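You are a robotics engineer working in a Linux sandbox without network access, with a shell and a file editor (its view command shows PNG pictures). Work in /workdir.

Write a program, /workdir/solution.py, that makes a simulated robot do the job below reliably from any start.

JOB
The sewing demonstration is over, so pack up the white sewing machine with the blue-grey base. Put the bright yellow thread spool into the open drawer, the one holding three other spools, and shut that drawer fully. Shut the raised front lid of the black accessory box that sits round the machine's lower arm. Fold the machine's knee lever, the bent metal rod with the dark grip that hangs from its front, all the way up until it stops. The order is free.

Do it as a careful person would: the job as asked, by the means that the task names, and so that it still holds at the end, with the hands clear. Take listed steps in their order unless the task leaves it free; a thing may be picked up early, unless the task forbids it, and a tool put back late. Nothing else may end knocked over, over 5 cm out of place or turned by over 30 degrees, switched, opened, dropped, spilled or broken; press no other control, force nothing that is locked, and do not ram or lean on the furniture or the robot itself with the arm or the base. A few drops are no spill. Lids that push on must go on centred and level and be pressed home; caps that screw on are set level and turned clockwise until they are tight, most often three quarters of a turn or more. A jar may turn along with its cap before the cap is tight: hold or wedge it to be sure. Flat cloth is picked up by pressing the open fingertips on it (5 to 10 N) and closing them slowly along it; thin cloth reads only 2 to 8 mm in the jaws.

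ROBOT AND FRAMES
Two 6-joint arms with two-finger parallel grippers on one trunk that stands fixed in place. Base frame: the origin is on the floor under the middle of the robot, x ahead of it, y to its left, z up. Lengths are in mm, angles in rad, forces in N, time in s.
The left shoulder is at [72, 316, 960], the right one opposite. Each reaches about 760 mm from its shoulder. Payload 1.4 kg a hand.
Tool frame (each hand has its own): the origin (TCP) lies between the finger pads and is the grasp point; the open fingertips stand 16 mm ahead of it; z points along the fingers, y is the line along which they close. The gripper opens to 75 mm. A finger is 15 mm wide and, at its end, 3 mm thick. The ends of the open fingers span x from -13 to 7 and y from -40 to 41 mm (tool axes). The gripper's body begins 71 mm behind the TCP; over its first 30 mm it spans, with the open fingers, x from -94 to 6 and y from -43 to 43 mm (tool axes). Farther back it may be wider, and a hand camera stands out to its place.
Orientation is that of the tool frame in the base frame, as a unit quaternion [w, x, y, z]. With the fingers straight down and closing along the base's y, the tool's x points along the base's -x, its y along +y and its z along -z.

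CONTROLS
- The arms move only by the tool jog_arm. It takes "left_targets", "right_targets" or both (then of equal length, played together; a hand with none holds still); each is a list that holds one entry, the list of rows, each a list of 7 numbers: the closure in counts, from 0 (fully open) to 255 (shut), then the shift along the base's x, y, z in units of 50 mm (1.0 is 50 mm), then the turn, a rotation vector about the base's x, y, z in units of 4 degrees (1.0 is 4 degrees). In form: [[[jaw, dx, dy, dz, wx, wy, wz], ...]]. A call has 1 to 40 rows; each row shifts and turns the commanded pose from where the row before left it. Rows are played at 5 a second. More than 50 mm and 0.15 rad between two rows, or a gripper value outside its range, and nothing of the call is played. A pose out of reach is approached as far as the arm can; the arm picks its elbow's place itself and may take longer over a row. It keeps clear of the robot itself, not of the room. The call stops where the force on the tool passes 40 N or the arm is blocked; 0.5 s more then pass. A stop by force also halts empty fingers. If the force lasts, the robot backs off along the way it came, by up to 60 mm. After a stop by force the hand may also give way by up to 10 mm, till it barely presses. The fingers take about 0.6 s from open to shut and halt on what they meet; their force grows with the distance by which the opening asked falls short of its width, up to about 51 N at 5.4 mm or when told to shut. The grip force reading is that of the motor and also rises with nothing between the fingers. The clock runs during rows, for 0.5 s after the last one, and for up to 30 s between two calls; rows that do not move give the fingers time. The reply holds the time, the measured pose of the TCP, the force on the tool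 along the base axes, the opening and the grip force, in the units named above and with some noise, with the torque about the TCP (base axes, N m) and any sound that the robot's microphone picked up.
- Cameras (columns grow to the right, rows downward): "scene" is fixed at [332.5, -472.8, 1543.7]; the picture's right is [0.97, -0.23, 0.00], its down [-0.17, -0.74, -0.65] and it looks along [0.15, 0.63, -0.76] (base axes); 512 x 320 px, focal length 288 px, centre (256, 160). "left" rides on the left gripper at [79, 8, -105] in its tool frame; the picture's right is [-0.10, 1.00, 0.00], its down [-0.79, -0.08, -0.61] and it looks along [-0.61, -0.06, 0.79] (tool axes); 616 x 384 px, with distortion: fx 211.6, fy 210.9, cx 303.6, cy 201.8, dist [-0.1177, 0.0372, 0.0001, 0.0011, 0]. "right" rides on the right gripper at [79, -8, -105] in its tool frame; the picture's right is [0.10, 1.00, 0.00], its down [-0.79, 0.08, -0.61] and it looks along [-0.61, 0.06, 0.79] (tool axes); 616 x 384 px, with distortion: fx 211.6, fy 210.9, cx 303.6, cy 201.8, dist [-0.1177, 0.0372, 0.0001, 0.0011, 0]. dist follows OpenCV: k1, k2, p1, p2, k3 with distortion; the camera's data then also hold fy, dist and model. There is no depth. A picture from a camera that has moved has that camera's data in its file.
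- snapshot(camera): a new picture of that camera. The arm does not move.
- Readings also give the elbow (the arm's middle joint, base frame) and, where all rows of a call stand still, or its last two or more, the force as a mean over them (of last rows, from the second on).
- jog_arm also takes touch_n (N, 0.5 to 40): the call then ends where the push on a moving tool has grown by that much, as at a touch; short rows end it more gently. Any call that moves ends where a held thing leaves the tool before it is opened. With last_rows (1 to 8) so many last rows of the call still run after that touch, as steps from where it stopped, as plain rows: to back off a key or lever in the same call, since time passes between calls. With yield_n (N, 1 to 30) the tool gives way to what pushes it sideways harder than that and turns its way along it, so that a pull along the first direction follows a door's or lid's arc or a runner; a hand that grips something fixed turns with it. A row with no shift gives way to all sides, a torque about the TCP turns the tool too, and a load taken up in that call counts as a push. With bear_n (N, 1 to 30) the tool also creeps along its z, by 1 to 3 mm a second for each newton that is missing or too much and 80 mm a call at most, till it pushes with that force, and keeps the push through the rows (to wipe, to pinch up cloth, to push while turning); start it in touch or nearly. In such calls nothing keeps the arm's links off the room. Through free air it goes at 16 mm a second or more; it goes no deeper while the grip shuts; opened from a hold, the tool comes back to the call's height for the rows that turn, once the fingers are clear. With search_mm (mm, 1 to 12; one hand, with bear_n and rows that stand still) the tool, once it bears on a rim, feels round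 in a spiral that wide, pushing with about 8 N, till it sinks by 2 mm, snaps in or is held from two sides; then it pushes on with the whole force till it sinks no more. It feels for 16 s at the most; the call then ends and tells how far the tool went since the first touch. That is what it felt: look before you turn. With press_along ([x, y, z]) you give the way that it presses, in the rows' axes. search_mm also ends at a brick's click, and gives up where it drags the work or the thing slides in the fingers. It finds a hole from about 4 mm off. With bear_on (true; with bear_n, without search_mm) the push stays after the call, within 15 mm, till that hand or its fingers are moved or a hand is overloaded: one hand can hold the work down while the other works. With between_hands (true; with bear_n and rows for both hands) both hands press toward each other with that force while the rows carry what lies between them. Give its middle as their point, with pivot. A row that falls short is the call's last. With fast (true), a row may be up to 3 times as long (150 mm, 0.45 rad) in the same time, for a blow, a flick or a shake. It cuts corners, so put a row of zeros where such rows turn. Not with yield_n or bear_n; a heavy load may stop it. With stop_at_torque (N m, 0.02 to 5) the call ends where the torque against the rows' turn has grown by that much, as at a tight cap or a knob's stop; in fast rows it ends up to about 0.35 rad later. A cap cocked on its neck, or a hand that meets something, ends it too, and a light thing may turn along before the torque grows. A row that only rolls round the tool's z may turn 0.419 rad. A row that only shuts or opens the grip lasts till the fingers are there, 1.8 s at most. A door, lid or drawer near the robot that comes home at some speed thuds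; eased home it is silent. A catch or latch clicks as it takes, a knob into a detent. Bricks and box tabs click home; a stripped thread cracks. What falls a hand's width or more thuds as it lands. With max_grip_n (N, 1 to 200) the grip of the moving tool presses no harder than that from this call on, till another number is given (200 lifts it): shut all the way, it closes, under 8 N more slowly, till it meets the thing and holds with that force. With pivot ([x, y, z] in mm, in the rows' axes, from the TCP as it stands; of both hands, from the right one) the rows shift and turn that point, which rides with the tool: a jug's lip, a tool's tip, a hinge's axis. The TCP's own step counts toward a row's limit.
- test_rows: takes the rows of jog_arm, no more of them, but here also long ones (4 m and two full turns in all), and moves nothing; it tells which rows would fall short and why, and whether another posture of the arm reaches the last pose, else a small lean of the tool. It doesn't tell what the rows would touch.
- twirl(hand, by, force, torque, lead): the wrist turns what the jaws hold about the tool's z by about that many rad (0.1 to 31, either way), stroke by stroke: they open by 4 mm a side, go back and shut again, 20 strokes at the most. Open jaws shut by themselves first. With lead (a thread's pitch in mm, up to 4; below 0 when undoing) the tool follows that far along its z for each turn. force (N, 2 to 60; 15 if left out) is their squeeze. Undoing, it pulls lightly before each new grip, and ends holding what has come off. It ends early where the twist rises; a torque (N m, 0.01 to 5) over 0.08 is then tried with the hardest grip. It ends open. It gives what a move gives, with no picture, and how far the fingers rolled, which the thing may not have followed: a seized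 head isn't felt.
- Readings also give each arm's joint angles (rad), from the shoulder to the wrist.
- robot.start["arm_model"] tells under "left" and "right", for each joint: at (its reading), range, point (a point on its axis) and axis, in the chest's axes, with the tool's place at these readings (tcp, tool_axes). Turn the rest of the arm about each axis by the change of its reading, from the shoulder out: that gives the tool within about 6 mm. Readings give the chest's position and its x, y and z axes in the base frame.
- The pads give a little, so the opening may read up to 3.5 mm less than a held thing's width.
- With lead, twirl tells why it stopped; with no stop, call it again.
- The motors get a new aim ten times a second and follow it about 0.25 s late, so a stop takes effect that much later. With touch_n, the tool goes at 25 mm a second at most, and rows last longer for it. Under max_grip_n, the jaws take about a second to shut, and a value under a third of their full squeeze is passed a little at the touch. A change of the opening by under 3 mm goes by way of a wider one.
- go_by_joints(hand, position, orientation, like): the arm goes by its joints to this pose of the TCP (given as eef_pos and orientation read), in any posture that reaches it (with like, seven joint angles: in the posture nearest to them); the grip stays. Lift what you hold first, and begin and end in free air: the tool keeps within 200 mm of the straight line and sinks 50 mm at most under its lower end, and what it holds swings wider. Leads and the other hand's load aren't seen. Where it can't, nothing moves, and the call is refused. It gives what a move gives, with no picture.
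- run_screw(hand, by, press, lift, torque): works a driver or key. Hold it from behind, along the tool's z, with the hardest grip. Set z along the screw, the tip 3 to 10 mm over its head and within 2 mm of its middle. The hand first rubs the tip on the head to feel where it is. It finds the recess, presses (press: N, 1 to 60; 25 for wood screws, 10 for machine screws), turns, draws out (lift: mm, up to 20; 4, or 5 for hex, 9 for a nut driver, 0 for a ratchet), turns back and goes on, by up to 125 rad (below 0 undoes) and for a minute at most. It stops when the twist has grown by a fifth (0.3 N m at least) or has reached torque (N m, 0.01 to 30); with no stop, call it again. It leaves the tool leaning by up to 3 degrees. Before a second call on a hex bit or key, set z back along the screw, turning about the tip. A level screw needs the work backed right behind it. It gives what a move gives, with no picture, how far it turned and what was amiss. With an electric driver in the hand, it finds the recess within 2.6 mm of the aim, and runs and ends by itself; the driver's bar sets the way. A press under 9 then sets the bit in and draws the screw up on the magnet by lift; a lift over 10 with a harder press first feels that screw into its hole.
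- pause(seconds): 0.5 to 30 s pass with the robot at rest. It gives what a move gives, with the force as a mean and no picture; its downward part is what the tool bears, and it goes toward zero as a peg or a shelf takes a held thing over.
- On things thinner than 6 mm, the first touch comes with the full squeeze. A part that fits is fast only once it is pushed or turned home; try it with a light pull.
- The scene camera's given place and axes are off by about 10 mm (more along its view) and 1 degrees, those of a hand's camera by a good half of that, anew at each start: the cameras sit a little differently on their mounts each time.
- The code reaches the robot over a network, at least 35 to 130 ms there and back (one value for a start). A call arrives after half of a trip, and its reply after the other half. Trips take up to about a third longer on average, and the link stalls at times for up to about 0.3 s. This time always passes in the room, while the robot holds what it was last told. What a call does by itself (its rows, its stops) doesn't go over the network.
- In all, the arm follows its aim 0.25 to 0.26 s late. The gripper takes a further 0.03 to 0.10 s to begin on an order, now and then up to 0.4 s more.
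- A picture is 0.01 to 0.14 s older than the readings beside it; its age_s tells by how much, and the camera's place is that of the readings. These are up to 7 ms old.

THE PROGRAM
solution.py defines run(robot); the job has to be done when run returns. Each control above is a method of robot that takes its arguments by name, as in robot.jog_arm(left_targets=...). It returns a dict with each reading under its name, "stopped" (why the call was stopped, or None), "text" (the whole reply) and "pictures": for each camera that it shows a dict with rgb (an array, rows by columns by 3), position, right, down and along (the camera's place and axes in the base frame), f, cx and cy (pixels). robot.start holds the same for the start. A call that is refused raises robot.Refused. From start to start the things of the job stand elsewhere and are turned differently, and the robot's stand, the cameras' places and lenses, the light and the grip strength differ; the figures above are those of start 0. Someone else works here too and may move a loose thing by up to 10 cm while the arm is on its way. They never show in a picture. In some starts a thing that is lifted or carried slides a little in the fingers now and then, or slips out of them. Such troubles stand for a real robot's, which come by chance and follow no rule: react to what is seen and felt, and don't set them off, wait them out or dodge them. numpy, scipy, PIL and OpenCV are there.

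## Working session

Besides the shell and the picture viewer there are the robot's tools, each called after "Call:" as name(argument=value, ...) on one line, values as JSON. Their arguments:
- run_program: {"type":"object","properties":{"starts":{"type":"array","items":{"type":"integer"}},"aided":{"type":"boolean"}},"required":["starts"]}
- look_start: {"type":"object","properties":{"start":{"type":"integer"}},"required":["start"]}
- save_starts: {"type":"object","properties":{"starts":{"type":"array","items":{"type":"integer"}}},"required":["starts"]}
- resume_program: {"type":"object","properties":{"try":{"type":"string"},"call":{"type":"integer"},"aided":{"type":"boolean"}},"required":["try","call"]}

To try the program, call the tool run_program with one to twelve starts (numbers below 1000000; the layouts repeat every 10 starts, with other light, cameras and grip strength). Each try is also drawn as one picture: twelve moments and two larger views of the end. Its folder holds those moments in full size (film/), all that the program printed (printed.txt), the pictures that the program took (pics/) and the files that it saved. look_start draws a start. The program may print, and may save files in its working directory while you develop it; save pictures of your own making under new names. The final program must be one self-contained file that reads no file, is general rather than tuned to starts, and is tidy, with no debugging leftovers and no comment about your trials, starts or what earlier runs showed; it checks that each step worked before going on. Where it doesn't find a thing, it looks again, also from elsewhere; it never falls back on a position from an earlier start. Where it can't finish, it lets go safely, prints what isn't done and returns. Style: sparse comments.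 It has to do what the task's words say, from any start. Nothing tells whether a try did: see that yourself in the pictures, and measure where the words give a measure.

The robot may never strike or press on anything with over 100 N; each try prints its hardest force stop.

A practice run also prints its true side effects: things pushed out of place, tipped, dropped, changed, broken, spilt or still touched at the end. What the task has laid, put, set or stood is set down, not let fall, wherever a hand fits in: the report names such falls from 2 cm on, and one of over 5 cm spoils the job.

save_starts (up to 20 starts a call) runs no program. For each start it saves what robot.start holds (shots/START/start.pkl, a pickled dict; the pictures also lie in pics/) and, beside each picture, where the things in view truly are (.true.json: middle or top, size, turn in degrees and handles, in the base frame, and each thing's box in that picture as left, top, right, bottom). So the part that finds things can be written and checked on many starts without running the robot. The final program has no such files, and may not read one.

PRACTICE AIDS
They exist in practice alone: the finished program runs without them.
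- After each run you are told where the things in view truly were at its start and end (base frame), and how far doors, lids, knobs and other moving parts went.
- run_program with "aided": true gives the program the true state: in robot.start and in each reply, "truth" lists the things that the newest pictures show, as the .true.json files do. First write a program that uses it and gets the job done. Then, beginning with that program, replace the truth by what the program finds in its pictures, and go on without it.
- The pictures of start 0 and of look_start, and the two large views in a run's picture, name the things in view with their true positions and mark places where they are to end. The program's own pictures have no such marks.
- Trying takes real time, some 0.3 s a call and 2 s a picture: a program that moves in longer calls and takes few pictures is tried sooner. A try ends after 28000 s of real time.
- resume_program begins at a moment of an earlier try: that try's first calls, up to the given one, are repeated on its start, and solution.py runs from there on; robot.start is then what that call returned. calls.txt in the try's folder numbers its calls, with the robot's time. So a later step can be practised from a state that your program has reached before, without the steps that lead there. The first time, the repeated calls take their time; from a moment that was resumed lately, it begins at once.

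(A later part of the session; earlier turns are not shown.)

View /workdir/v/a.png

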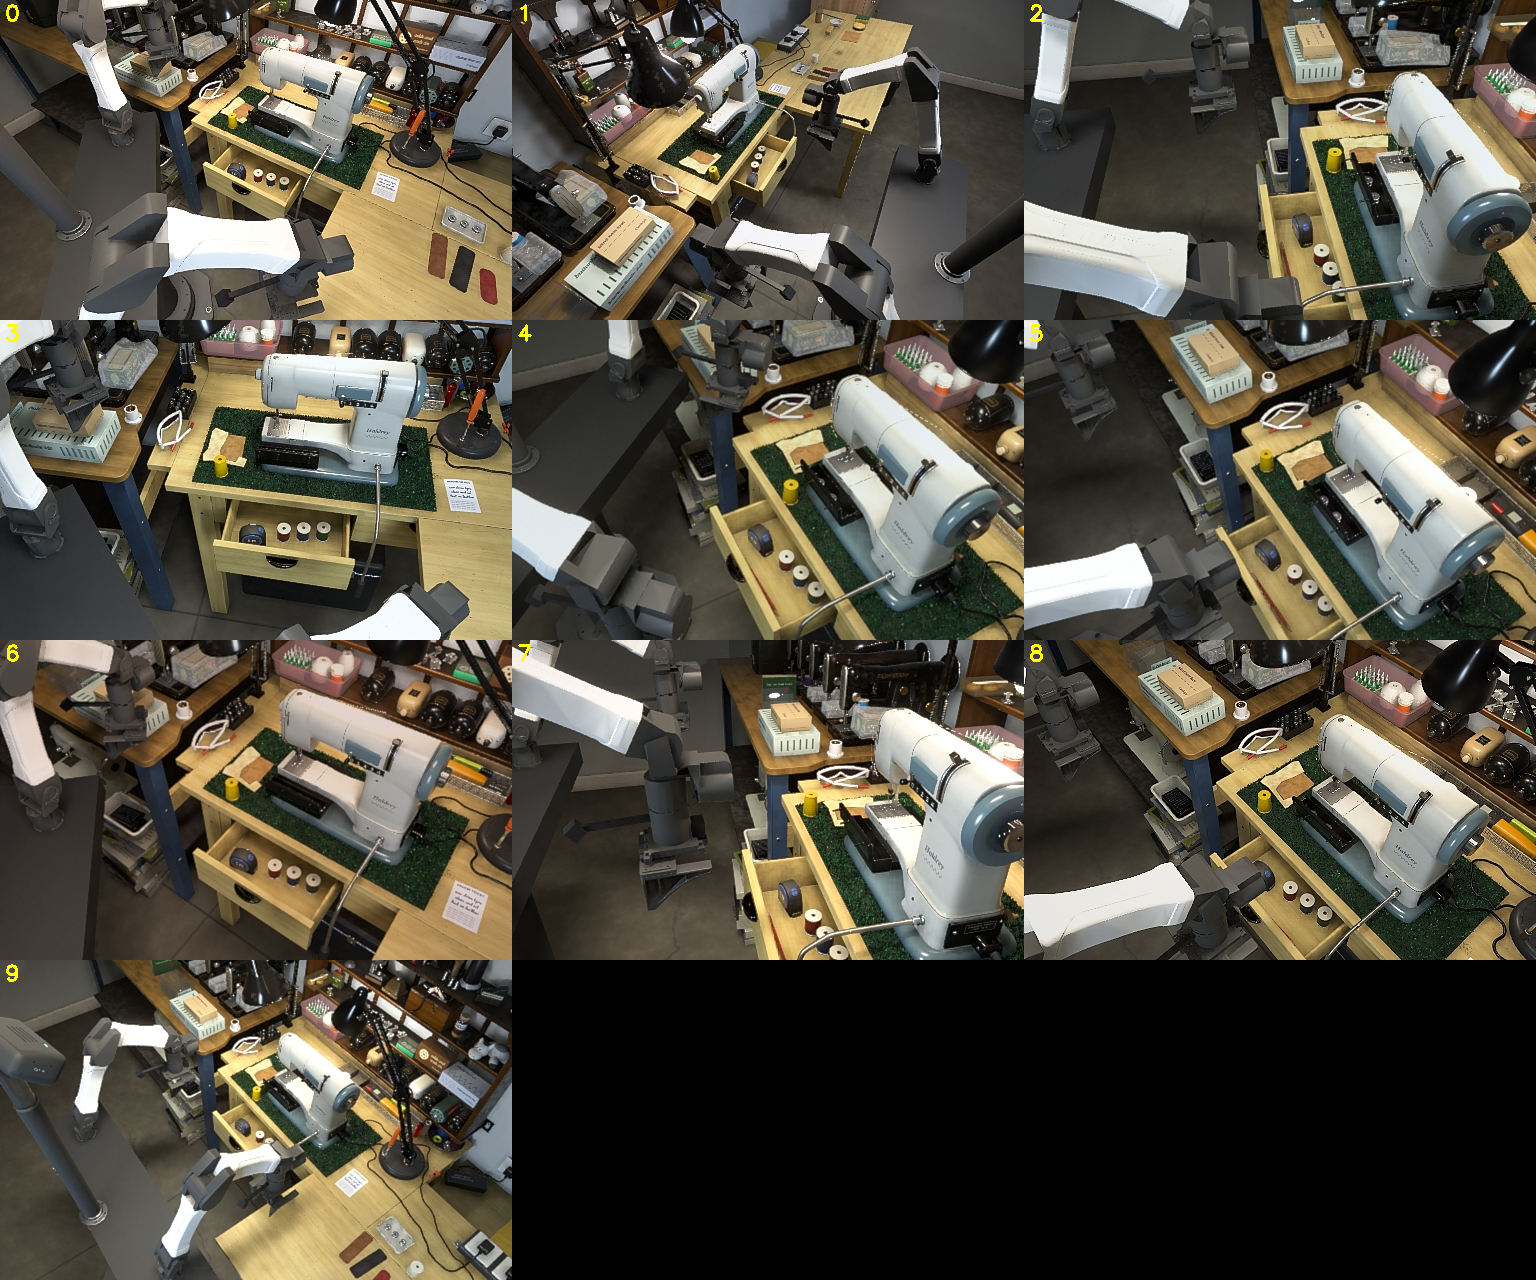

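View /workdir/v/b.png

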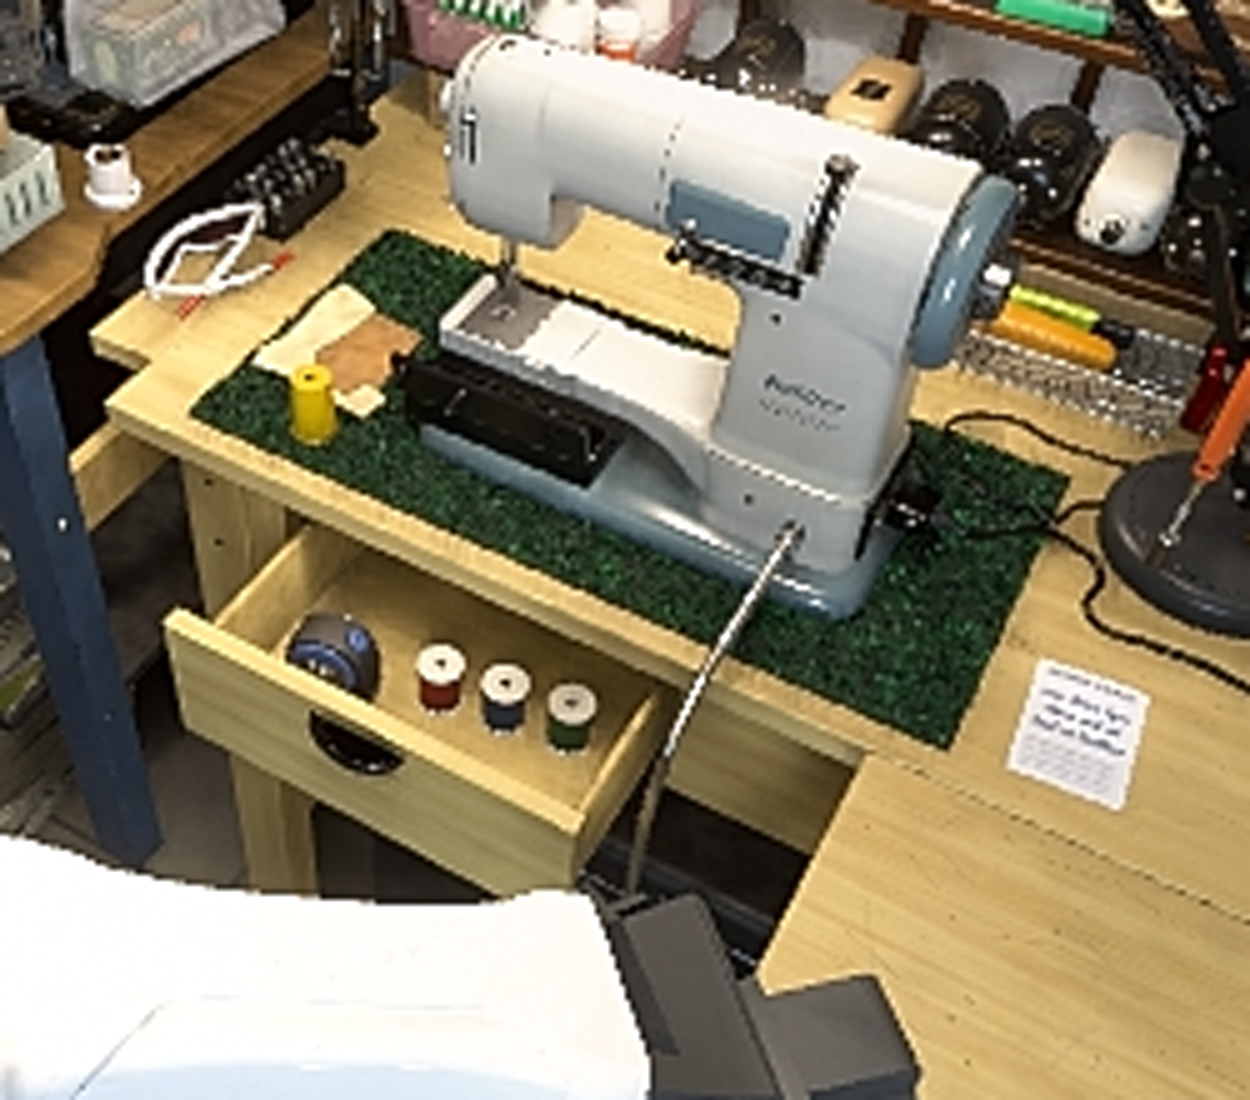

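```bash
cd /workdir; cat > tab.py <<'E'
import pickle,json,numpy as np,sys
for i in range(20):
    s=pickle.load(open(f'shots/{i}/start.pkl','rb'))
    print('==',i,'L',s['left_eef_pos'],s['left_orientation'],'R',s['right_eef_pos'],s['right_orientation'],'chest',s['chest position'],'cam',s['pictures']['scene']['position'],s['pictures']['scene']['f'],s['pictures']['left']['f'],s['pictures']['scene']['rgb'].shape,s['pictures']['left']['rgb'].shape)
    seen={}
    for c in ['scene','left','right']:
        for t in json.load(open(f'shots/{i}/pics/000_{c}.true.json'))['things']:
            k=t['name']+('T' if 'top' in t else '')
            if any(w in k for w in ['spool','drawer','accessory','knee','tape','machine','ripper']):
                t.pop('box',None); seen[k+str(t.get('centre'))]=t
    for t in seen.values(): print('  ',' '.join(f'{k}={v}' for k,v in t.items() if k not in('moves',)).replace('.0,',',').replace('.0]',']'))
E
python3 tab.py
```

```text
== 0 L [189.7, 524.8, 981.6] [-0.002, -0.003, 1.0, -0.005] R [398.0, -296.6, 884.5] [0.004, -0.005, 1.0, 0.002] chest [0.1, -0.0, 960.2] cam [ 332.5 -472.8 1543.7] 287.8 211.6 (320, 512, 3) (384, 616, 3)
   name=thread spool centre=[436, 347, 833] size=[35, 35, 50] yaw=179.0 tilt=0 foot_top_z=[808, 858]
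   name=notions drawer top=[523, 213, 634] size=[280, 220] yaw=-45.0
   name=notions drawer centre=[520, 210, 665] handles=[[405, 95, 733]] axis=[-0.71, -0.71, 0] now=150.0 shut_open=[0, 270]
   name=accessory box front lid centre=[548, 268, 875] handles=[[492, 323, 883]] axis=[0.71, -0.71, 0.01] pivot=[554, 273, 858] now=100.0 shut_open=[0, 100]
   name=folding knee lever arm centre=[688, 91, 851] handles=[[656, 59, 851]] axis=[-0.71, 0.71, 0] pivot=[718, 121, 851] now=-0.0 shut_open=[0, 80]
== 1 L [399.1, 300.7, 885.2] [0.004, 0.0, 1.0, -0.003] R [396.8, -297.8, 884.8] [0.0, -0.005, 1.0, 0.002] chest [-0.2, -0.1, 960.2] cam [ 269.1  466.9 1610.9] 271.2 211.6 (320, 512, 3) (384, 616, 3)
   name=thread spool centre=[743, 10, 833] size=[35, 35, 50] yaw=0.0 tilt=0 foot_top_z=[808, 858]
   name=notions drawer top=[720, -219, 634] size=[280, 220] yaw=-90.0
   name=notions drawer centre=[716, -219, 665] handles=[[554, -219, 733]] axis=[-1, 0, 0] now=150.0 shut_open=[0, 270]
   name=accessory box front lid centre=[777, -199, 875] handles=[[776, -120, 883]] axis=[0, -1, 0.01] pivot=[785, -199, 858] now=100.0 shut_open=[0, 100]
   name=folding knee lever arm centre=[751, -422, 851] handles=[[705, -422, 851]] axis=[0, 1, 0] pivot=[793, -422, 851] now=-0.0 shut_open=[0, 80]
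   name=knee lever centre=[606, -422, 657] handles=[[600, -422, 700]] axis=[-1, 0, 0] pivot=[685, -422, 851] now=-0.0 shut_open=[0, 12]
   name=tape measure centre=[670, -130, 667] size=[72, 32, 67] yaw=-80.0 tilt=1 foot_top_z=[634, 701]
   name=button thread spool centre=[710, -262, 656] size=[36, 36, 44] yaw=-90.0 tilt=0 foot_top_z=[634, 678]
   name=button thread spool centre=[700, -210, 656] size=[36, 36, 44] yaw=-90.0 tilt=0 foot_top_z=[634, 678]
   name=button thread spool centre=[720, -314, 656] size=[36, 36, 44] yaw=-90.0 tilt=0 foot_top_z=[634, 678]
== 2 L [394.3, 302.2, 889.0] [-0.005, 0.0, 1.0, 0.001] R [397.4, -299.5, 884.4] [0.001, -0.004, 1.0, -0.003] chest [0.1, -0.0, 960.2] cam [ 472.2 -572.1 1509.2] 439.6 211.6 (320, 512, 3) (384, 616, 3)
   name=thread spool centre=[699, 173, 833] size=[35, 35, 50] yaw=154.0 tilt=0 foot_top_z=[808, 858]
   name=notions drawer top=[670, 31, 634] size=[280, 220] yaw=-90.0
   name=notions drawer centre=[666, 31, 665] handles=[[504, 31, 733]] axis=[-1, 0, 0] now=150.0 shut_open=[0, 270]
   name=accessory box front lid centre=[727, 51, 875] handles=[[726, 130, 883]] axis=[0, -1, 0.01] pivot=[735, 51, 858] now=100.0 shut_open=[0, 100]
   name=folding knee lever arm centre=[701, -172, 851] handles=[[655, -172, 851]] axis=[0, 1, 0] pivot=[743, -172, 851] now=-0.0 shut_open=[0, 80]
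   name=knee lever centre=[556, -172, 657] handles=[[550, -172, 700]] axis=[-1, 0, 0] pivot=[635, -172, 851] now=-0.0 shut_open=[0, 12]
   name=tape measure centre=[620, 120, 667] size=[72, 32, 67] yaw=-80.0 tilt=1 foot_top_z=[634, 701]
   name=button thread spool centre=[670, -64, 656] size=[36, 36, 44] yaw=-90.0 tilt=0 foot_top_z=[634, 678]
== 3 L [222.0, 506.3, 983.2] [0.003, 0.0, 1.0, -0.001] R [395.4, -299.2, 885.0] [-0.002, -0.005, 1.0, -0.001] chest [-0.0, -0.0, 960.0] cam [ 138.7 -377.7 1665.2] 439.6 211.6 (320, 512, 3) (384, 616, 3)
   name=thread spool centre=[489, 297, 833] size=[35, 35, 50] yaw=-54.0 tilt=0 foot_top_z=[808, 858]
   name=notions drawer centre=[590, 139, 665] handles=[[476, 25, 733]] axis=[-0.71, -0.71, 0] now=150.0 shut_open=[0, 270]
   name=accessory box front lid centre=[619, 197, 875] handles=[[563, 252, 883]] axis=[0.71, -0.71, 0.01] pivot=[625, 202, 858] now=100.0 shut_open=[0, 100]
   name=folding knee lever arm centre=[758, 20, 851] handles=[[726, -12, 851]] axis=[-0.71, 0.71, 0] pivot=[788, 50, 851] now=-0.0 shut_open=[0, 80]
== 4 L [306.4, 300.1, 884.6] [0.002, 0.004, 1.0, 0.003] R [397.1, -299.8, 884.1] [0.0, -0.005, 1.0, -0.003] chest [-0.2, 0.0, 959.8] cam [ 700.4 -471.3 1576.9] 439.6 211.6 (320, 512, 3) (384, 616, 3)
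   name=thread spool centre=[556, 130, 833] size=[35, 35, 50] yaw=55.0 tilt=0 foot_top_z=[808, 858]
   name=notions drawer top=[593, 71, 634] size=[280, 220] yaw=-45.0
   name=notions drawer centre=[590, 68, 665] handles=[[476, -46, 733]] axis=[-0.71, -0.71, 0] now=150.0 shut_open=[0, 270]
   name=accessory box front lid centre=[619, 126, 875] handles=[[563, 181, 883]] axis=[0.71, -0.71, 0.01] pivot=[625, 132, 858] now=100.0 shut_open=[0, 100]
   name=folding knee lever arm centre=[758, -51, 851] handles=[[726, -83, 851]] axis=[-0.71, 0.71, 0] pivot=[788, -21, 851] now=-0.0 shut_open=[0, 80]
   name=tape measure centre=[495, 99, 667] size=[72, 32, 67] yaw=-35.0 tilt=1 foot_top_z=[634, 701]
== 5 L [397.1, 300.2, 885.3] [0.001, 0.0, 1.0, -0.005] R [397.1, -298.1, 884.5] [0.0, -0.003, 1.0, 0.002] chest [-0.1, 0.1, 960.2] cam [ 452.5 -593.9 1660.3] 434.6 211.6 (320, 512, 3) (384, 616, 3)
   name=thread spool centre=[753, 12, 833] size=[35, 35, 50] yaw=-90.0 tilt=0 foot_top_z=[808, 858]
   name=notions drawer top=[720, -219, 634] size=[280, 220] yaw=-90.0
   name=notions drawer centre=[716, -219, 665] handles=[[554, -219, 733]] axis=[-1, 0, 0] now=150.0 shut_open=[0, 270]
   name=accessory box front lid centre=[777, -199, 875] handles=[[776, -120, 883]] axis=[0, -1, 0.01] pivot=[785, -199, 858] now=100.0 shut_open=[0, 100]
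   name=folding knee lever arm centre=[751, -422, 851] handles=[[705, -422, 851]] axis=[0, 1, 0] pivot=[793, -422, 851] now=-0.0 shut_open=[0, 80]
   name=knee lever centre=[606, -422, 657] handles=[[600, -422, 700]] axis=[-1, 0, 0] pivot=[685, -422, 851] now=-0.0 shut_open=[0, 12]
   name=tape measure centre=[670, -130, 667] size=[72, 32, 67] yaw=-80.0 tilt=1 foot_top_z=[634, 701]
   name=button thread spool centre=[710, -262, 656] size=[36, 36, 44] yaw=-90.0 tilt=0 foot_top_z=[634, 678]
   name=button thread spool centre=[700, -210, 656] size=[36, 36, 44] yaw=-90.0 tilt=0 foot_top_z=[634, 678]
   name=button thread spool centre=[720, -314, 656] size=[36, 36, 44] yaw=-90.0 tilt=0 foot_top_z=[634, 678]
== 6 L [197.1, 520.8, 884.0] [-0.007, 0.0, 1.0, -0.004] R [397.1, -302.9, 884.2] [0.0, -0.001, 1.0, -0.003] chest [-0.1, 0.0, 960.0] cam [ 440.7 -379.9 1659.4] 439.6 211.6 (320, 512, 3) (384, 616, 3)
   name=thread spool centre=[489, 347, 833] size=[35, 35, 50] yaw=-178.0 tilt=0 foot_top_z=[808, 858]
   name=notions drawer top=[593, 213, 634] size=[280, 220] yaw=-45.0
   name=notions drawer centre=[590, 210, 665] handles=[[476, 95, 733]] axis=[-0.71, -0.71, 0] now=150.0 shut_open=[0, 270]
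   name=accessory box front lid centre=[619, 268, 875] handles=[[563, 323, 883]] axis=[0.71, -0.71, 0.01] pivot=[625, 273, 858] now=100.0 shut_open=[0, 100]
   name=folding knee lever arm centre=[758, 91, 851] handles=[[726, 59, 851]] axis=[-0.71, 0.71, 0] pivot=[788, 121, 851] now=-0.0 shut_open=[0, 80]
== 7 L [396.3, 297.9, 885.7] [0.0, 0.004, 1.0, -0.003] R [397.5, -298.6, 884.3] [0.002, -0.004, 1.0, 0.001] chest [0.0, 0.1, 960.2] cam [ 482.6 -874.5 1347.8] 438.0 211.6 (320, 512, 3) (384, 616, 3)
   name=thread spool centre=[743, -17, 833] size=[35, 35, 50] yaw=107.0 tilt=0 foot_top_z=[808, 858]
   name=notions drawer centre=[716, -219, 665] handles=[[554, -219, 733]] axis=[-1, 0, 0] now=150.0 shut_open=[0, 270]
   name=accessory box front lid centre=[777, -199, 875] handles=[[776, -120, 883]] axis=[0, -1, 0.01] pivot=[785, -199, 858] now=100.0 shut_open=[0, 100]
   name=folding knee lever arm centre=[751, -422, 851] handles=[[705, -422, 851]] axis=[0, 1, 0] pivot=[793, -422, 851] now=-0.0 shut_open=[0, 80]
   name=knee lever centre=[606, -422, 657] handles=[[600, -422, 700]] axis=[-1, 0, 0] pivot=[685, -422, 851] now=-0.0 shut_open=[0, 12]
   name=tape measure centre=[670, -130, 667] size=[72, 32, 67] yaw=-80.0 tilt=1 foot_top_z=[634, 701]
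   name=button thread spool centre=[710, -262, 656] size=[36, 36, 44] yaw=-90.0 tilt=0 foot_top_z=[634, 678]
   name=button thread spool centre=[700, -210, 656] size=[36, 36, 44] yaw=-90.0 tilt=0 foot_top_z=[634, 678]
   name=button thread spool centre=[720, -314, 656] size=[36, 36, 44] yaw=-90.0 tilt=0 foot_top_z=[634, 678]
== 8 L [397.9, 299.8, 885.7] [0.003, 0.004, 1.0, 0.004] R [397.5, -302.6, 884.5] [0.001, -0.001, 1.0, -0.003] chest [0.2, -0.0, 960.0] cam [ 349.4 -590.6 1638.3] 439.6 211.6 (320, 512, 3) (384, 616, 3)
   name=thread spool centre=[743, -54, 833] size=[35, 35, 50] yaw=-17.0 tilt=0 foot_top_z=[808, 858]
   name=notions drawer top=[720, -219, 634] size=[280, 220] yaw=-90.0
   name=notions drawer centre=[716, -219, 665] handles=[[554, -219, 733]] axis=[-1, 0, 0] now=150.0 shut_open=[0, 270]
   name=accessory box front lid centre=[777, -199, 875] handles=[[776, -120, 883]] axis=[0, -1, 0.01] pivot=[785, -199, 858] now=100.0 shut_open=[0, 100]
   name=folding knee lever arm centre=[751, -422, 851] handles=[[705, -422, 851]] axis=[0, 1, 0] pivot=[793, -422, 851] now=-0.0 shut_open=[0, 80]
   name=knee lever centre=[606, -422, 657] handles=[[600, -422, 700]] axis=[-1, 0, 0] pivot=[685, -422, 851] now=-0.0 shut_open=[0, 12]
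   name=button thread spool centre=[710, -262, 656] size=[36, 36, 44] yaw=-90.0 tilt=0 foot_top_z=[634, 678]
   name=button thread spool centre=[700, -210, 656] size=[36, 36, 44] yaw=-90.0 tilt=0 foot_top_z=[634, 678]
   name=tape measure centre=[670, -130, 667] size=[72, 32, 67] yaw=-80.0 tilt=1 foot_top_z=[634, 701]
   name=button thread spool centre=[720, -314, 656] size=[36, 36, 44] yaw=-90.0 tilt=0 foot_top_z=[634, 678]
== 9 L [397.3, 303.0, 885.8] [0.001, 0.0, 1.0, 0.004] R [398.2, -302.4, 884.7] [0.003, -0.001, 1.0, -0.003] chest [0.0, -0.0, 959.9] cam [ -27.2 -790.2 2165.5] 439.6 211.6 (320, 512, 3) (384, 616, 3)
   name=thread spool centre=[689, 122, 833] size=[35, 35, 50] yaw=-103.0 tilt=0 foot_top_z=[808, 858]
   name=notions drawer top=[670, 31, 634] size=[280, 220] yaw=-90.0
   name=notions drawer centre=[666, 31, 665] handles=[[504, 31, 733]] axis=[-1, 0, 0] now=150.0 shut_open=[0, 270]
   name=accessory box front lid centre=[727, 51, 875] handles=[[726, 130, 883]] axis=[0, -1, 0.01] pivot=[735, 51, 858] now=100.0 shut_open=[0, 100]
   name=folding knee lever arm centre=[701, -172, 851] handles=[[655, -172, 851]] axis=[0, 1, 0] pivot=[743, -172, 851] now=-0.0 shut_open=[0, 80]
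   name=knee lever centre=[556, -172, 657] handles=[[550, -172, 700]] axis=[-1, 0, 0] pivot=[635, -172, 851] now=-0.0 shut_open=[0, 12]
   name=tape measure centre=[620, 120, 667] size=[72, 32, 67] yaw=-80.0 tilt=1 foot_top_z=[634, 701]
   name=button thread spool centre=[670, -64, 656] size=[36, 36, 44] yaw=-90.0 tilt=0 foot_top_z=[634, 678]
   name=button thread spool centre=[650, 40, 656] size=[36, 36, 44] yaw=-90.0 tilt=0 foot_top_z=[634, 678]
== 10 L [189.0, 523.8, 984.9] [0.003, -0.002, 1.0, 0.0] R [398.0, -302.9, 884.8] [0.003, 0.001, 1.0, -0.003] chest [-0.0, -0.0, 960.1] cam [ 620.8 -730.9 1741.4] 439.6 211.6 (320, 512, 3) (384, 616, 3)
   name=thread spool centre=[436, 347, 833] size=[35, 35, 50] yaw=179.0 tilt=0 foot_top_z=[808, 858]
   name=notions drawer top=[523, 213, 634] size=[280, 220] yaw=-45.0
   name=notions drawer centre=[520, 210, 665] handles=[[405, 95, 733]] axis=[-0.71, -0.71, 0] now=150.0 shut_open=[0, 270]
   name=accessory box front lid centre=[548, 268, 875] handles=[[492, 323, 883]] axis=[0.71, -0.71, 0.01] pivot=[554, 273, 858] now=100.0 shut_open=[0, 100]
   name=folding knee lever arm centre=[688, 91, 851] handles=[[656, 59, 851]] axis=[-0.71, 0.71, 0] pivot=[718, 121, 851] now=-0.0 shut_open=[0, 80]
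== 11 L [399.4, 302.9, 884.9] [0.004, -0.001, 1.0, 0.002] R [397.2, -299.7, 884.6] [0.0, -0.005, 1.0, -0.004] chest [0.2, -0.0, 960.1] cam [  322.4 -1045.9  1684.8] 439.6 211.6 (320, 512, 3) (384, 616, 3)
   name=thread spool centre=[743, 10, 833] size=[35, 35, 50] yaw=0.0 tilt=0 foot_top_z=[808, 858]
   name=notions drawer centre=[716, -219, 665] handles=[[554, -219, 733]] axis=[-1, 0, 0] now=150.0 shut_open=[0, 270]
   name=accessory box front lid centre=[777, -199, 875] handles=[[776, -120, 883]] axis=[0, -1, 0.01] pivot=[785, -199, 858] now=100.0 shut_open=[0, 100]
   name=folding knee lever arm centre=[751, -422, 851] handles=[[705, -422, 851]] axis=[0, 1, 0] pivot=[793, -422, 851] now=-0.0 shut_open=[0, 80]
   name=knee lever centre=[606, -422, 657] handles=[[600, -422, 700]] axis=[-1, 0, 0] pivot=[685, -422, 851] now=-0.0 shut_open=[0, 12]
   name=tape measure centre=[670, -130, 667] size=[72, 32, 67] yaw=-80.0 tilt=1 foot_top_z=[634, 701]
   name=button thread spool centre=[710, -262, 656] size=[36, 36, 44] yaw=-90.0 tilt=0 foot_top_z=[634, 678]
   name=button thread spool centre=[700, -210, 656] size=[36, 36, 44] yaw=-90.0 tilt=0 foot_top_z=[634, 678]
   name=button thread spool centre=[720, -314, 656] size=[36, 36, 44] yaw=-90.0 tilt=0 foot_top_z=[634, 678]
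== 12 L [395.0, 299.2, 888.6] [-0.004, 0.002, 1.0, -0.004] R [397.3, -302.6, 884.6] [0.0, 0.0, 1.0, -0.003] chest [0.0, 0.1, 960.1] cam [ 511.2 1023.8 1492.9] 439.6 211.6 (320, 512, 3) (384, 616, 3)
   name=thread spool centre=[699, 173, 833] size=[35, 35, 50] yaw=154.0 tilt=0 foot_top_z=[808, 858]
   name=notions drawer top=[670, 31, 634] size=[280, 220] yaw=-90.0
   name=notions drawer centre=[666, 31, 665] handles=[[504, 31, 733]] axis=[-1, 0, 0] now=150.0 shut_open=[0, 270]
   name=accessory box front lid centre=[727, 51, 875] handles=[[726, 130, 883]] axis=[0, -1, 0.01] pivot=[735, 51, 858] now=100.0 shut_open=[0, 100]
   name=folding knee lever arm centre=[701, -172, 851] handles=[[655, -172, 851]] axis=[0, 1, 0] pivot=[743, -172, 851] now=-0.0 shut_open=[0, 80]
   name=knee lever centre=[556, -172, 657] handles=[[550, -172, 700]] axis=[-1, 0, 0] pivot=[635, -172, 851] now=-0.0 shut_open=[0, 12]
   name=tape measure centre=[620, 120, 667] size=[72, 32, 67] yaw=-80.0 tilt=1 foot_top_z=[634, 701]
   name=button thread spool centre=[670, -64, 656] size=[36, 36, 44] yaw=-90.0 tilt=0 foot_top_z=[634, 678]
== 13 L [223.0, 509.2, 982.9] [0.002, -0.002, 1.0, 0.0] R [394.5, -296.8, 884.3] [-0.005, -0.005, 1.0, 0.005] chest [0.1, -0.2, 960.1] cam [ 677.  -390.4 1620.4] 439.6 211.6 (320, 512, 3) (384, 616, 3)
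   name=thread spool centre=[489, 297, 833] size=[35, 35, 50] yaw=-54.0 tilt=0 foot_top_z=[808, 858]
   name=notions drawer top=[593, 142, 634] size=[280, 220] yaw=-45.0
   name=notions drawer centre=[590, 139, 665] handles=[[476, 25, 733]] axis=[-0.71, -0.71, 0] now=150.0 shut_open=[0, 270]
   name=accessory box front lid centre=[619, 197, 875] handles=[[563, 252, 883]] axis=[0.71, -0.71, 0.01] pivot=[625, 202, 858] now=100.0 shut_open=[0, 100]
   name=folding knee lever arm centre=[758, 20, 851] handles=[[726, -12, 851]] axis=[-0.71, 0.71, 0] pivot=[788, 50, 851] now=-0.0 shut_open=[0, 80]
== 14 L [306.6, 300.1, 885.1] [0.002, 0.004, 1.0, 0.004] R [397.3, -302.4, 884.4] [0.0, -0.001, 1.0, -0.003] chest [-0.2, -0.1, 960.0] cam [ 240.2 -450.7 1618. ] 358.3 211.6 (320, 512, 3) (384, 616, 3)
   name=thread spool centre=[556, 130, 833] size=[35, 35, 50] yaw=55.0 tilt=0 foot_top_z=[808, 858]
   name=notions drawer centre=[590, 68, 665] handles=[[476, -46, 733]] axis=[-0.71, -0.71, 0] now=150.0 shut_open=[0, 270]
   name=accessory box front lid centre=[619, 126, 875] handles=[[563, 181, 883]] axis=[0.71, -0.71, 0.01] pivot=[625, 132, 858] now=100.0 shut_open=[0, 100]
   name=folding knee lever arm centre=[758, -51, 851] handles=[[726, -83, 851]] axis=[-0.71, 0.71, 0] pivot=[788, -21, 851] now=-0.0 shut_open=[0, 80]
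   name=tape measure centre=[495, 99, 667] size=[72, 32, 67] yaw=-35.0 tilt=1 foot_top_z=[634, 701]
== 15 L [397.1, 299.9, 885.3] [0.001, 0.004, 1.0, 0.004] R [397.1, -298.0, 884.6] [0.0, -0.003, 1.0, 0.002] chest [-0.0, 0.0, 959.9] cam [ 377.2 -709.7 1544.3] 438.3 211.6 (320, 512, 3) (384, 616, 3)
   name=thread spool centre=[753, 12, 833] size=[35, 35, 50] yaw=-90.0 tilt=0 foot_top_z=[808, 858]
   name=notions drawer top=[720, -219, 634] size=[280, 220] yaw=-90.0
   name=notions drawer centre=[716, -219, 665] handles=[[554, -219, 733]] axis=[-1, 0, 0] now=150.0 shut_open=[0, 270]
   name=accessory box front lid centre=[777, -199, 875] handles=[[776, -120, 883]] axis=[0, -1, 0.01] pivot=[785, -199, 858] now=100.0 shut_open=[0, 100]
   name=folding knee lever arm centre=[751, -422, 851] handles=[[705, -422, 851]] axis=[0, 1, 0] pivot=[793, -422, 851] now=-0.0 shut_open=[0, 80]
   name=knee lever centre=[606, -422, 657] handles=[[600, -422, 700]] axis=[-1, 0, 0] pivot=[685, -422, 851] now=-0.0 shut_open=[0, 12]
   name=tape measure centre=[670, -130, 667] size=[72, 32, 67] yaw=-80.0 tilt=1 foot_top_z=[634, 701]
   name=button thread spool centre=[710, -262, 656] size=[36, 36, 44] yaw=-90.0 tilt=0 foot_top_z=[634, 678]
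   name=button thread spool centre=[700, -210, 656] size=[36, 36, 44] yaw=-90.0 tilt=0 foot_top_z=[634, 678]
   name=button thread spool centre=[720, -314, 656] size=[36, 36, 44] yaw=-90.0 tilt=0 foot_top_z=[634, 678]
== 16 L [197.3, 521.5, 884.9] [-0.005, 0.0, 1.0, -0.002] R [397.4, -297.0, 884.5] [0.002, -0.006, 1.0, 0.004] chest [0.1, 0.2, 960.1] cam [ 265.5 -691.9 1852.9] 433.3 211.6 (320, 512, 3) (384, 616, 3)
   name=thread spool centre=[489, 347, 833] size=[35, 35, 50] yaw=-178.0 tilt=0 foot_top_z=[808, 858]
   name=notions drawer top=[593, 213, 634] size=[280, 220] yaw=-45.0
   name=notions drawer centre=[590, 210, 665] handles=[[476, 95, 733]] axis=[-0.71, -0.71, 0] now=150.0 shut_open=[0, 270]
   name=accessory box front lid centre=[619, 268, 875] handles=[[563, 323, 883]] axis=[0.71, -0.71, 0.01] pivot=[625, 273, 858] now=100.0 shut_open=[0, 100]
   name=folding knee lever arm centre=[758, 91, 851] handles=[[726, 59, 851]] axis=[-0.71, 0.71, 0] pivot=[788, 121, 851] now=-0.0 shut_open=[0, 80]
== 17 L [396.5, 299.9, 885.7] [0.0, 0.004, 1.0, 0.003] R [397.4, -298.7, 884.3] [0.002, -0.003, 1.0, 0.001] chest [-0.1, 0.1, 960.1] cam [ 418.6  521.7 1615.2] 439.6 211.6 (320, 512, 3) (384, 616, 3)
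   name=thread spool centre=[743, -17, 833] size=[35, 35, 50] yaw=107.0 tilt=0 foot_top_z=[808, 858]
   name=notions drawer top=[720, -219, 634] size=[280, 220] yaw=-90.0
   name=notions drawer centre=[716, -219, 665] handles=[[554, -219, 733]] axis=[-1, 0, 0] now=150.0 shut_open=[0, 270]
   name=accessory box front lid centre=[777, -199, 875] handles=[[776, -120, 883]] axis=[0, -1, 0.01] pivot=[785, -199, 858] now=100.0 shut_open=[0, 100]
   name=folding knee lever arm centre=[751, -422, 851] handles=[[705, -422, 851]] axis=[0, 1, 0] pivot=[793, -422, 851] now=-0.0 shut_open=[0, 80]
   name=knee lever centre=[606, -422, 657] handles=[[600, -422, 700]] axis=[-1, 0, 0] pivot=[685, -422, 851] now=-0.0 shut_open=[0, 12]
   name=tape measure centre=[670, -130, 667] size=[72, 32, 67] yaw=-80.0 tilt=1 foot_top_z=[634, 701]
   name=button thread spool centre=[710, -262, 656] size=[36, 36, 44] yaw=-90.0 tilt=0 foot_top_z=[634, 678]
   name=button thread spool centre=[700, -210, 656] size=[36, 36, 44] yaw=-90.0 tilt=0 foot_top_z=[634, 678]
   name=button thread spool centre=[720, -314, 656] size=[36, 36, 44] yaw=-90.0 tilt=0 foot_top_z=[634, 678]
== 18 L [398.0, 302.4, 885.5] [0.002, -0.001, 1.0, 0.002] R [397.3, -302.7, 884.6] [0.001, -0.001, 1.0, -0.003] chest [-0.0, 0.2, 959.9] cam [  421.8 -1040.4  1716.6] 439.6 211.6 (320, 512, 3) (384, 616, 3)
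   name=thread spool centre=[743, -54, 833] size=[35, 35, 50] yaw=-17.0 tilt=0 foot_top_z=[808, 858]
   name=notions drawer centre=[716, -219, 665] handles=[[554, -219, 733]] axis=[-1, 0, 0] now=150.0 shut_open=[0, 270]
   name=accessory box front lid centre=[777, -199, 875] handles=[[776, -120, 883]] axis=[0, -1, 0.01] pivot=[785, -199, 858] now=100.0 shut_open=[0, 100]
   name=folding knee lever arm centre=[751, -422, 851] handles=[[705, -422, 851]] axis=[0, 1, 0] pivot=[793, -422, 851] now=-0.0 shut_open=[0, 80]
   name=knee lever centre=[606, -422, 657] handles=[[600, -422, 700]] axis=[-1, 0, 0] pivot=[685, -422, 851] now=-0.0 shut_open=[0, 12]
   name=button thread spool centre=[710, -262, 656] size=[36, 36, 44] yaw=-90.0 tilt=0 foot_top_z=[634, 678]
   name=button thread spool centre=[700, -210, 656] size=[36, 36, 44] yaw=-90.0 tilt=0 foot_top_z=[634, 678]
   name=tape measure centre=[670, -130, 667] size=[72, 32, 67] yaw=-80.0 tilt=1 foot_top_z=[634, 701]
   name=button thread spool centre=[720, -314, 656] size=[36, 36, 44] yaw=-90.0 tilt=0 foot_top_z=[634, 678]
== 19 L [396.8, 302.1, 885.4] [0.0, 0.001, 1.0, 0.004] R [398.3, -299.6, 884.8] [0.003, -0.005, 1.0, -0.003] chest [-0.1, 0.1, 959.9] cam [  76.4 -513.8 1876.5] 439.6 211.6 (320, 512, 3) (384, 616, 3)
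   name=thread spool centre=[689, 122, 833] size=[35, 35, 50] yaw=-103.0 tilt=0 foot_top_z=[808, 858]
   name=notions drawer top=[670, 31, 634] size=[280, 220] yaw=-90.0
   name=notions drawer centre=[666, 31, 665] handles=[[504, 31, 733]] axis=[-1, 0, 0] now=150.0 shut_open=[0, 270]
   name=accessory box front lid centre=[727, 51, 875] handles=[[726, 130, 883]] axis=[0, -1, 0.01] pivot=[735, 51, 858] now=100.0 shut_open=[0, 100]
   name=folding knee lever arm centre=[701, -172, 851] handles=[[655, -172, 851]] axis=[0, 1, 0] pivot=[743, -172, 851] now=-0.0 shut_open=[0, 80]
   name=knee lever centre=[556, -172, 657] handles=[[550, -172, 700]] axis=[-1, 0, 0] pivot=[635, -172, 851] now=-0.0 shut_open=[0, 12]
   name=tape measure centre=[620, 120, 667] size=[72, 32, 67] yaw=-80.0 tilt=1 foot_top_z=[634, 701]
   name=button thread spool centre=[670, -64, 656] size=[36, 36, 44] yaw=-90.0 tilt=0 foot_top_z=[634, 678]
   name=button thread spool centre=[650, 40, 656] size=[36, 36, 44] yaw=-90.0 tilt=0 foot_top_z=[634, 678]
```

```bash
cd /workdir; python3 -c "
import pickle,cv2,numpy as np
def g(i,c): return pickle.load(open(f'shots/{i}/start.pkl','rb'))['pictures'][c]['rgb'][:,:,::-1].copy()
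im=g(7,'scene'); im=(255*(im/255.)**0.7).astype(np.uint8)
cv2.imwrite('v/b.png',cv2.resize(im,None,fx=3,fy=3,interpolation=cv2.INTER_CUBIC))
ims=[g(i,c)[::-1,::-1] for i in (1,2,4) for c in ('left','right')]
cv2.imwrite('v/a.png',np.vstack([np.hstack(ims[i*2:i*2+2]) for i in range(3)]))
"
```

```text
(no output)
```

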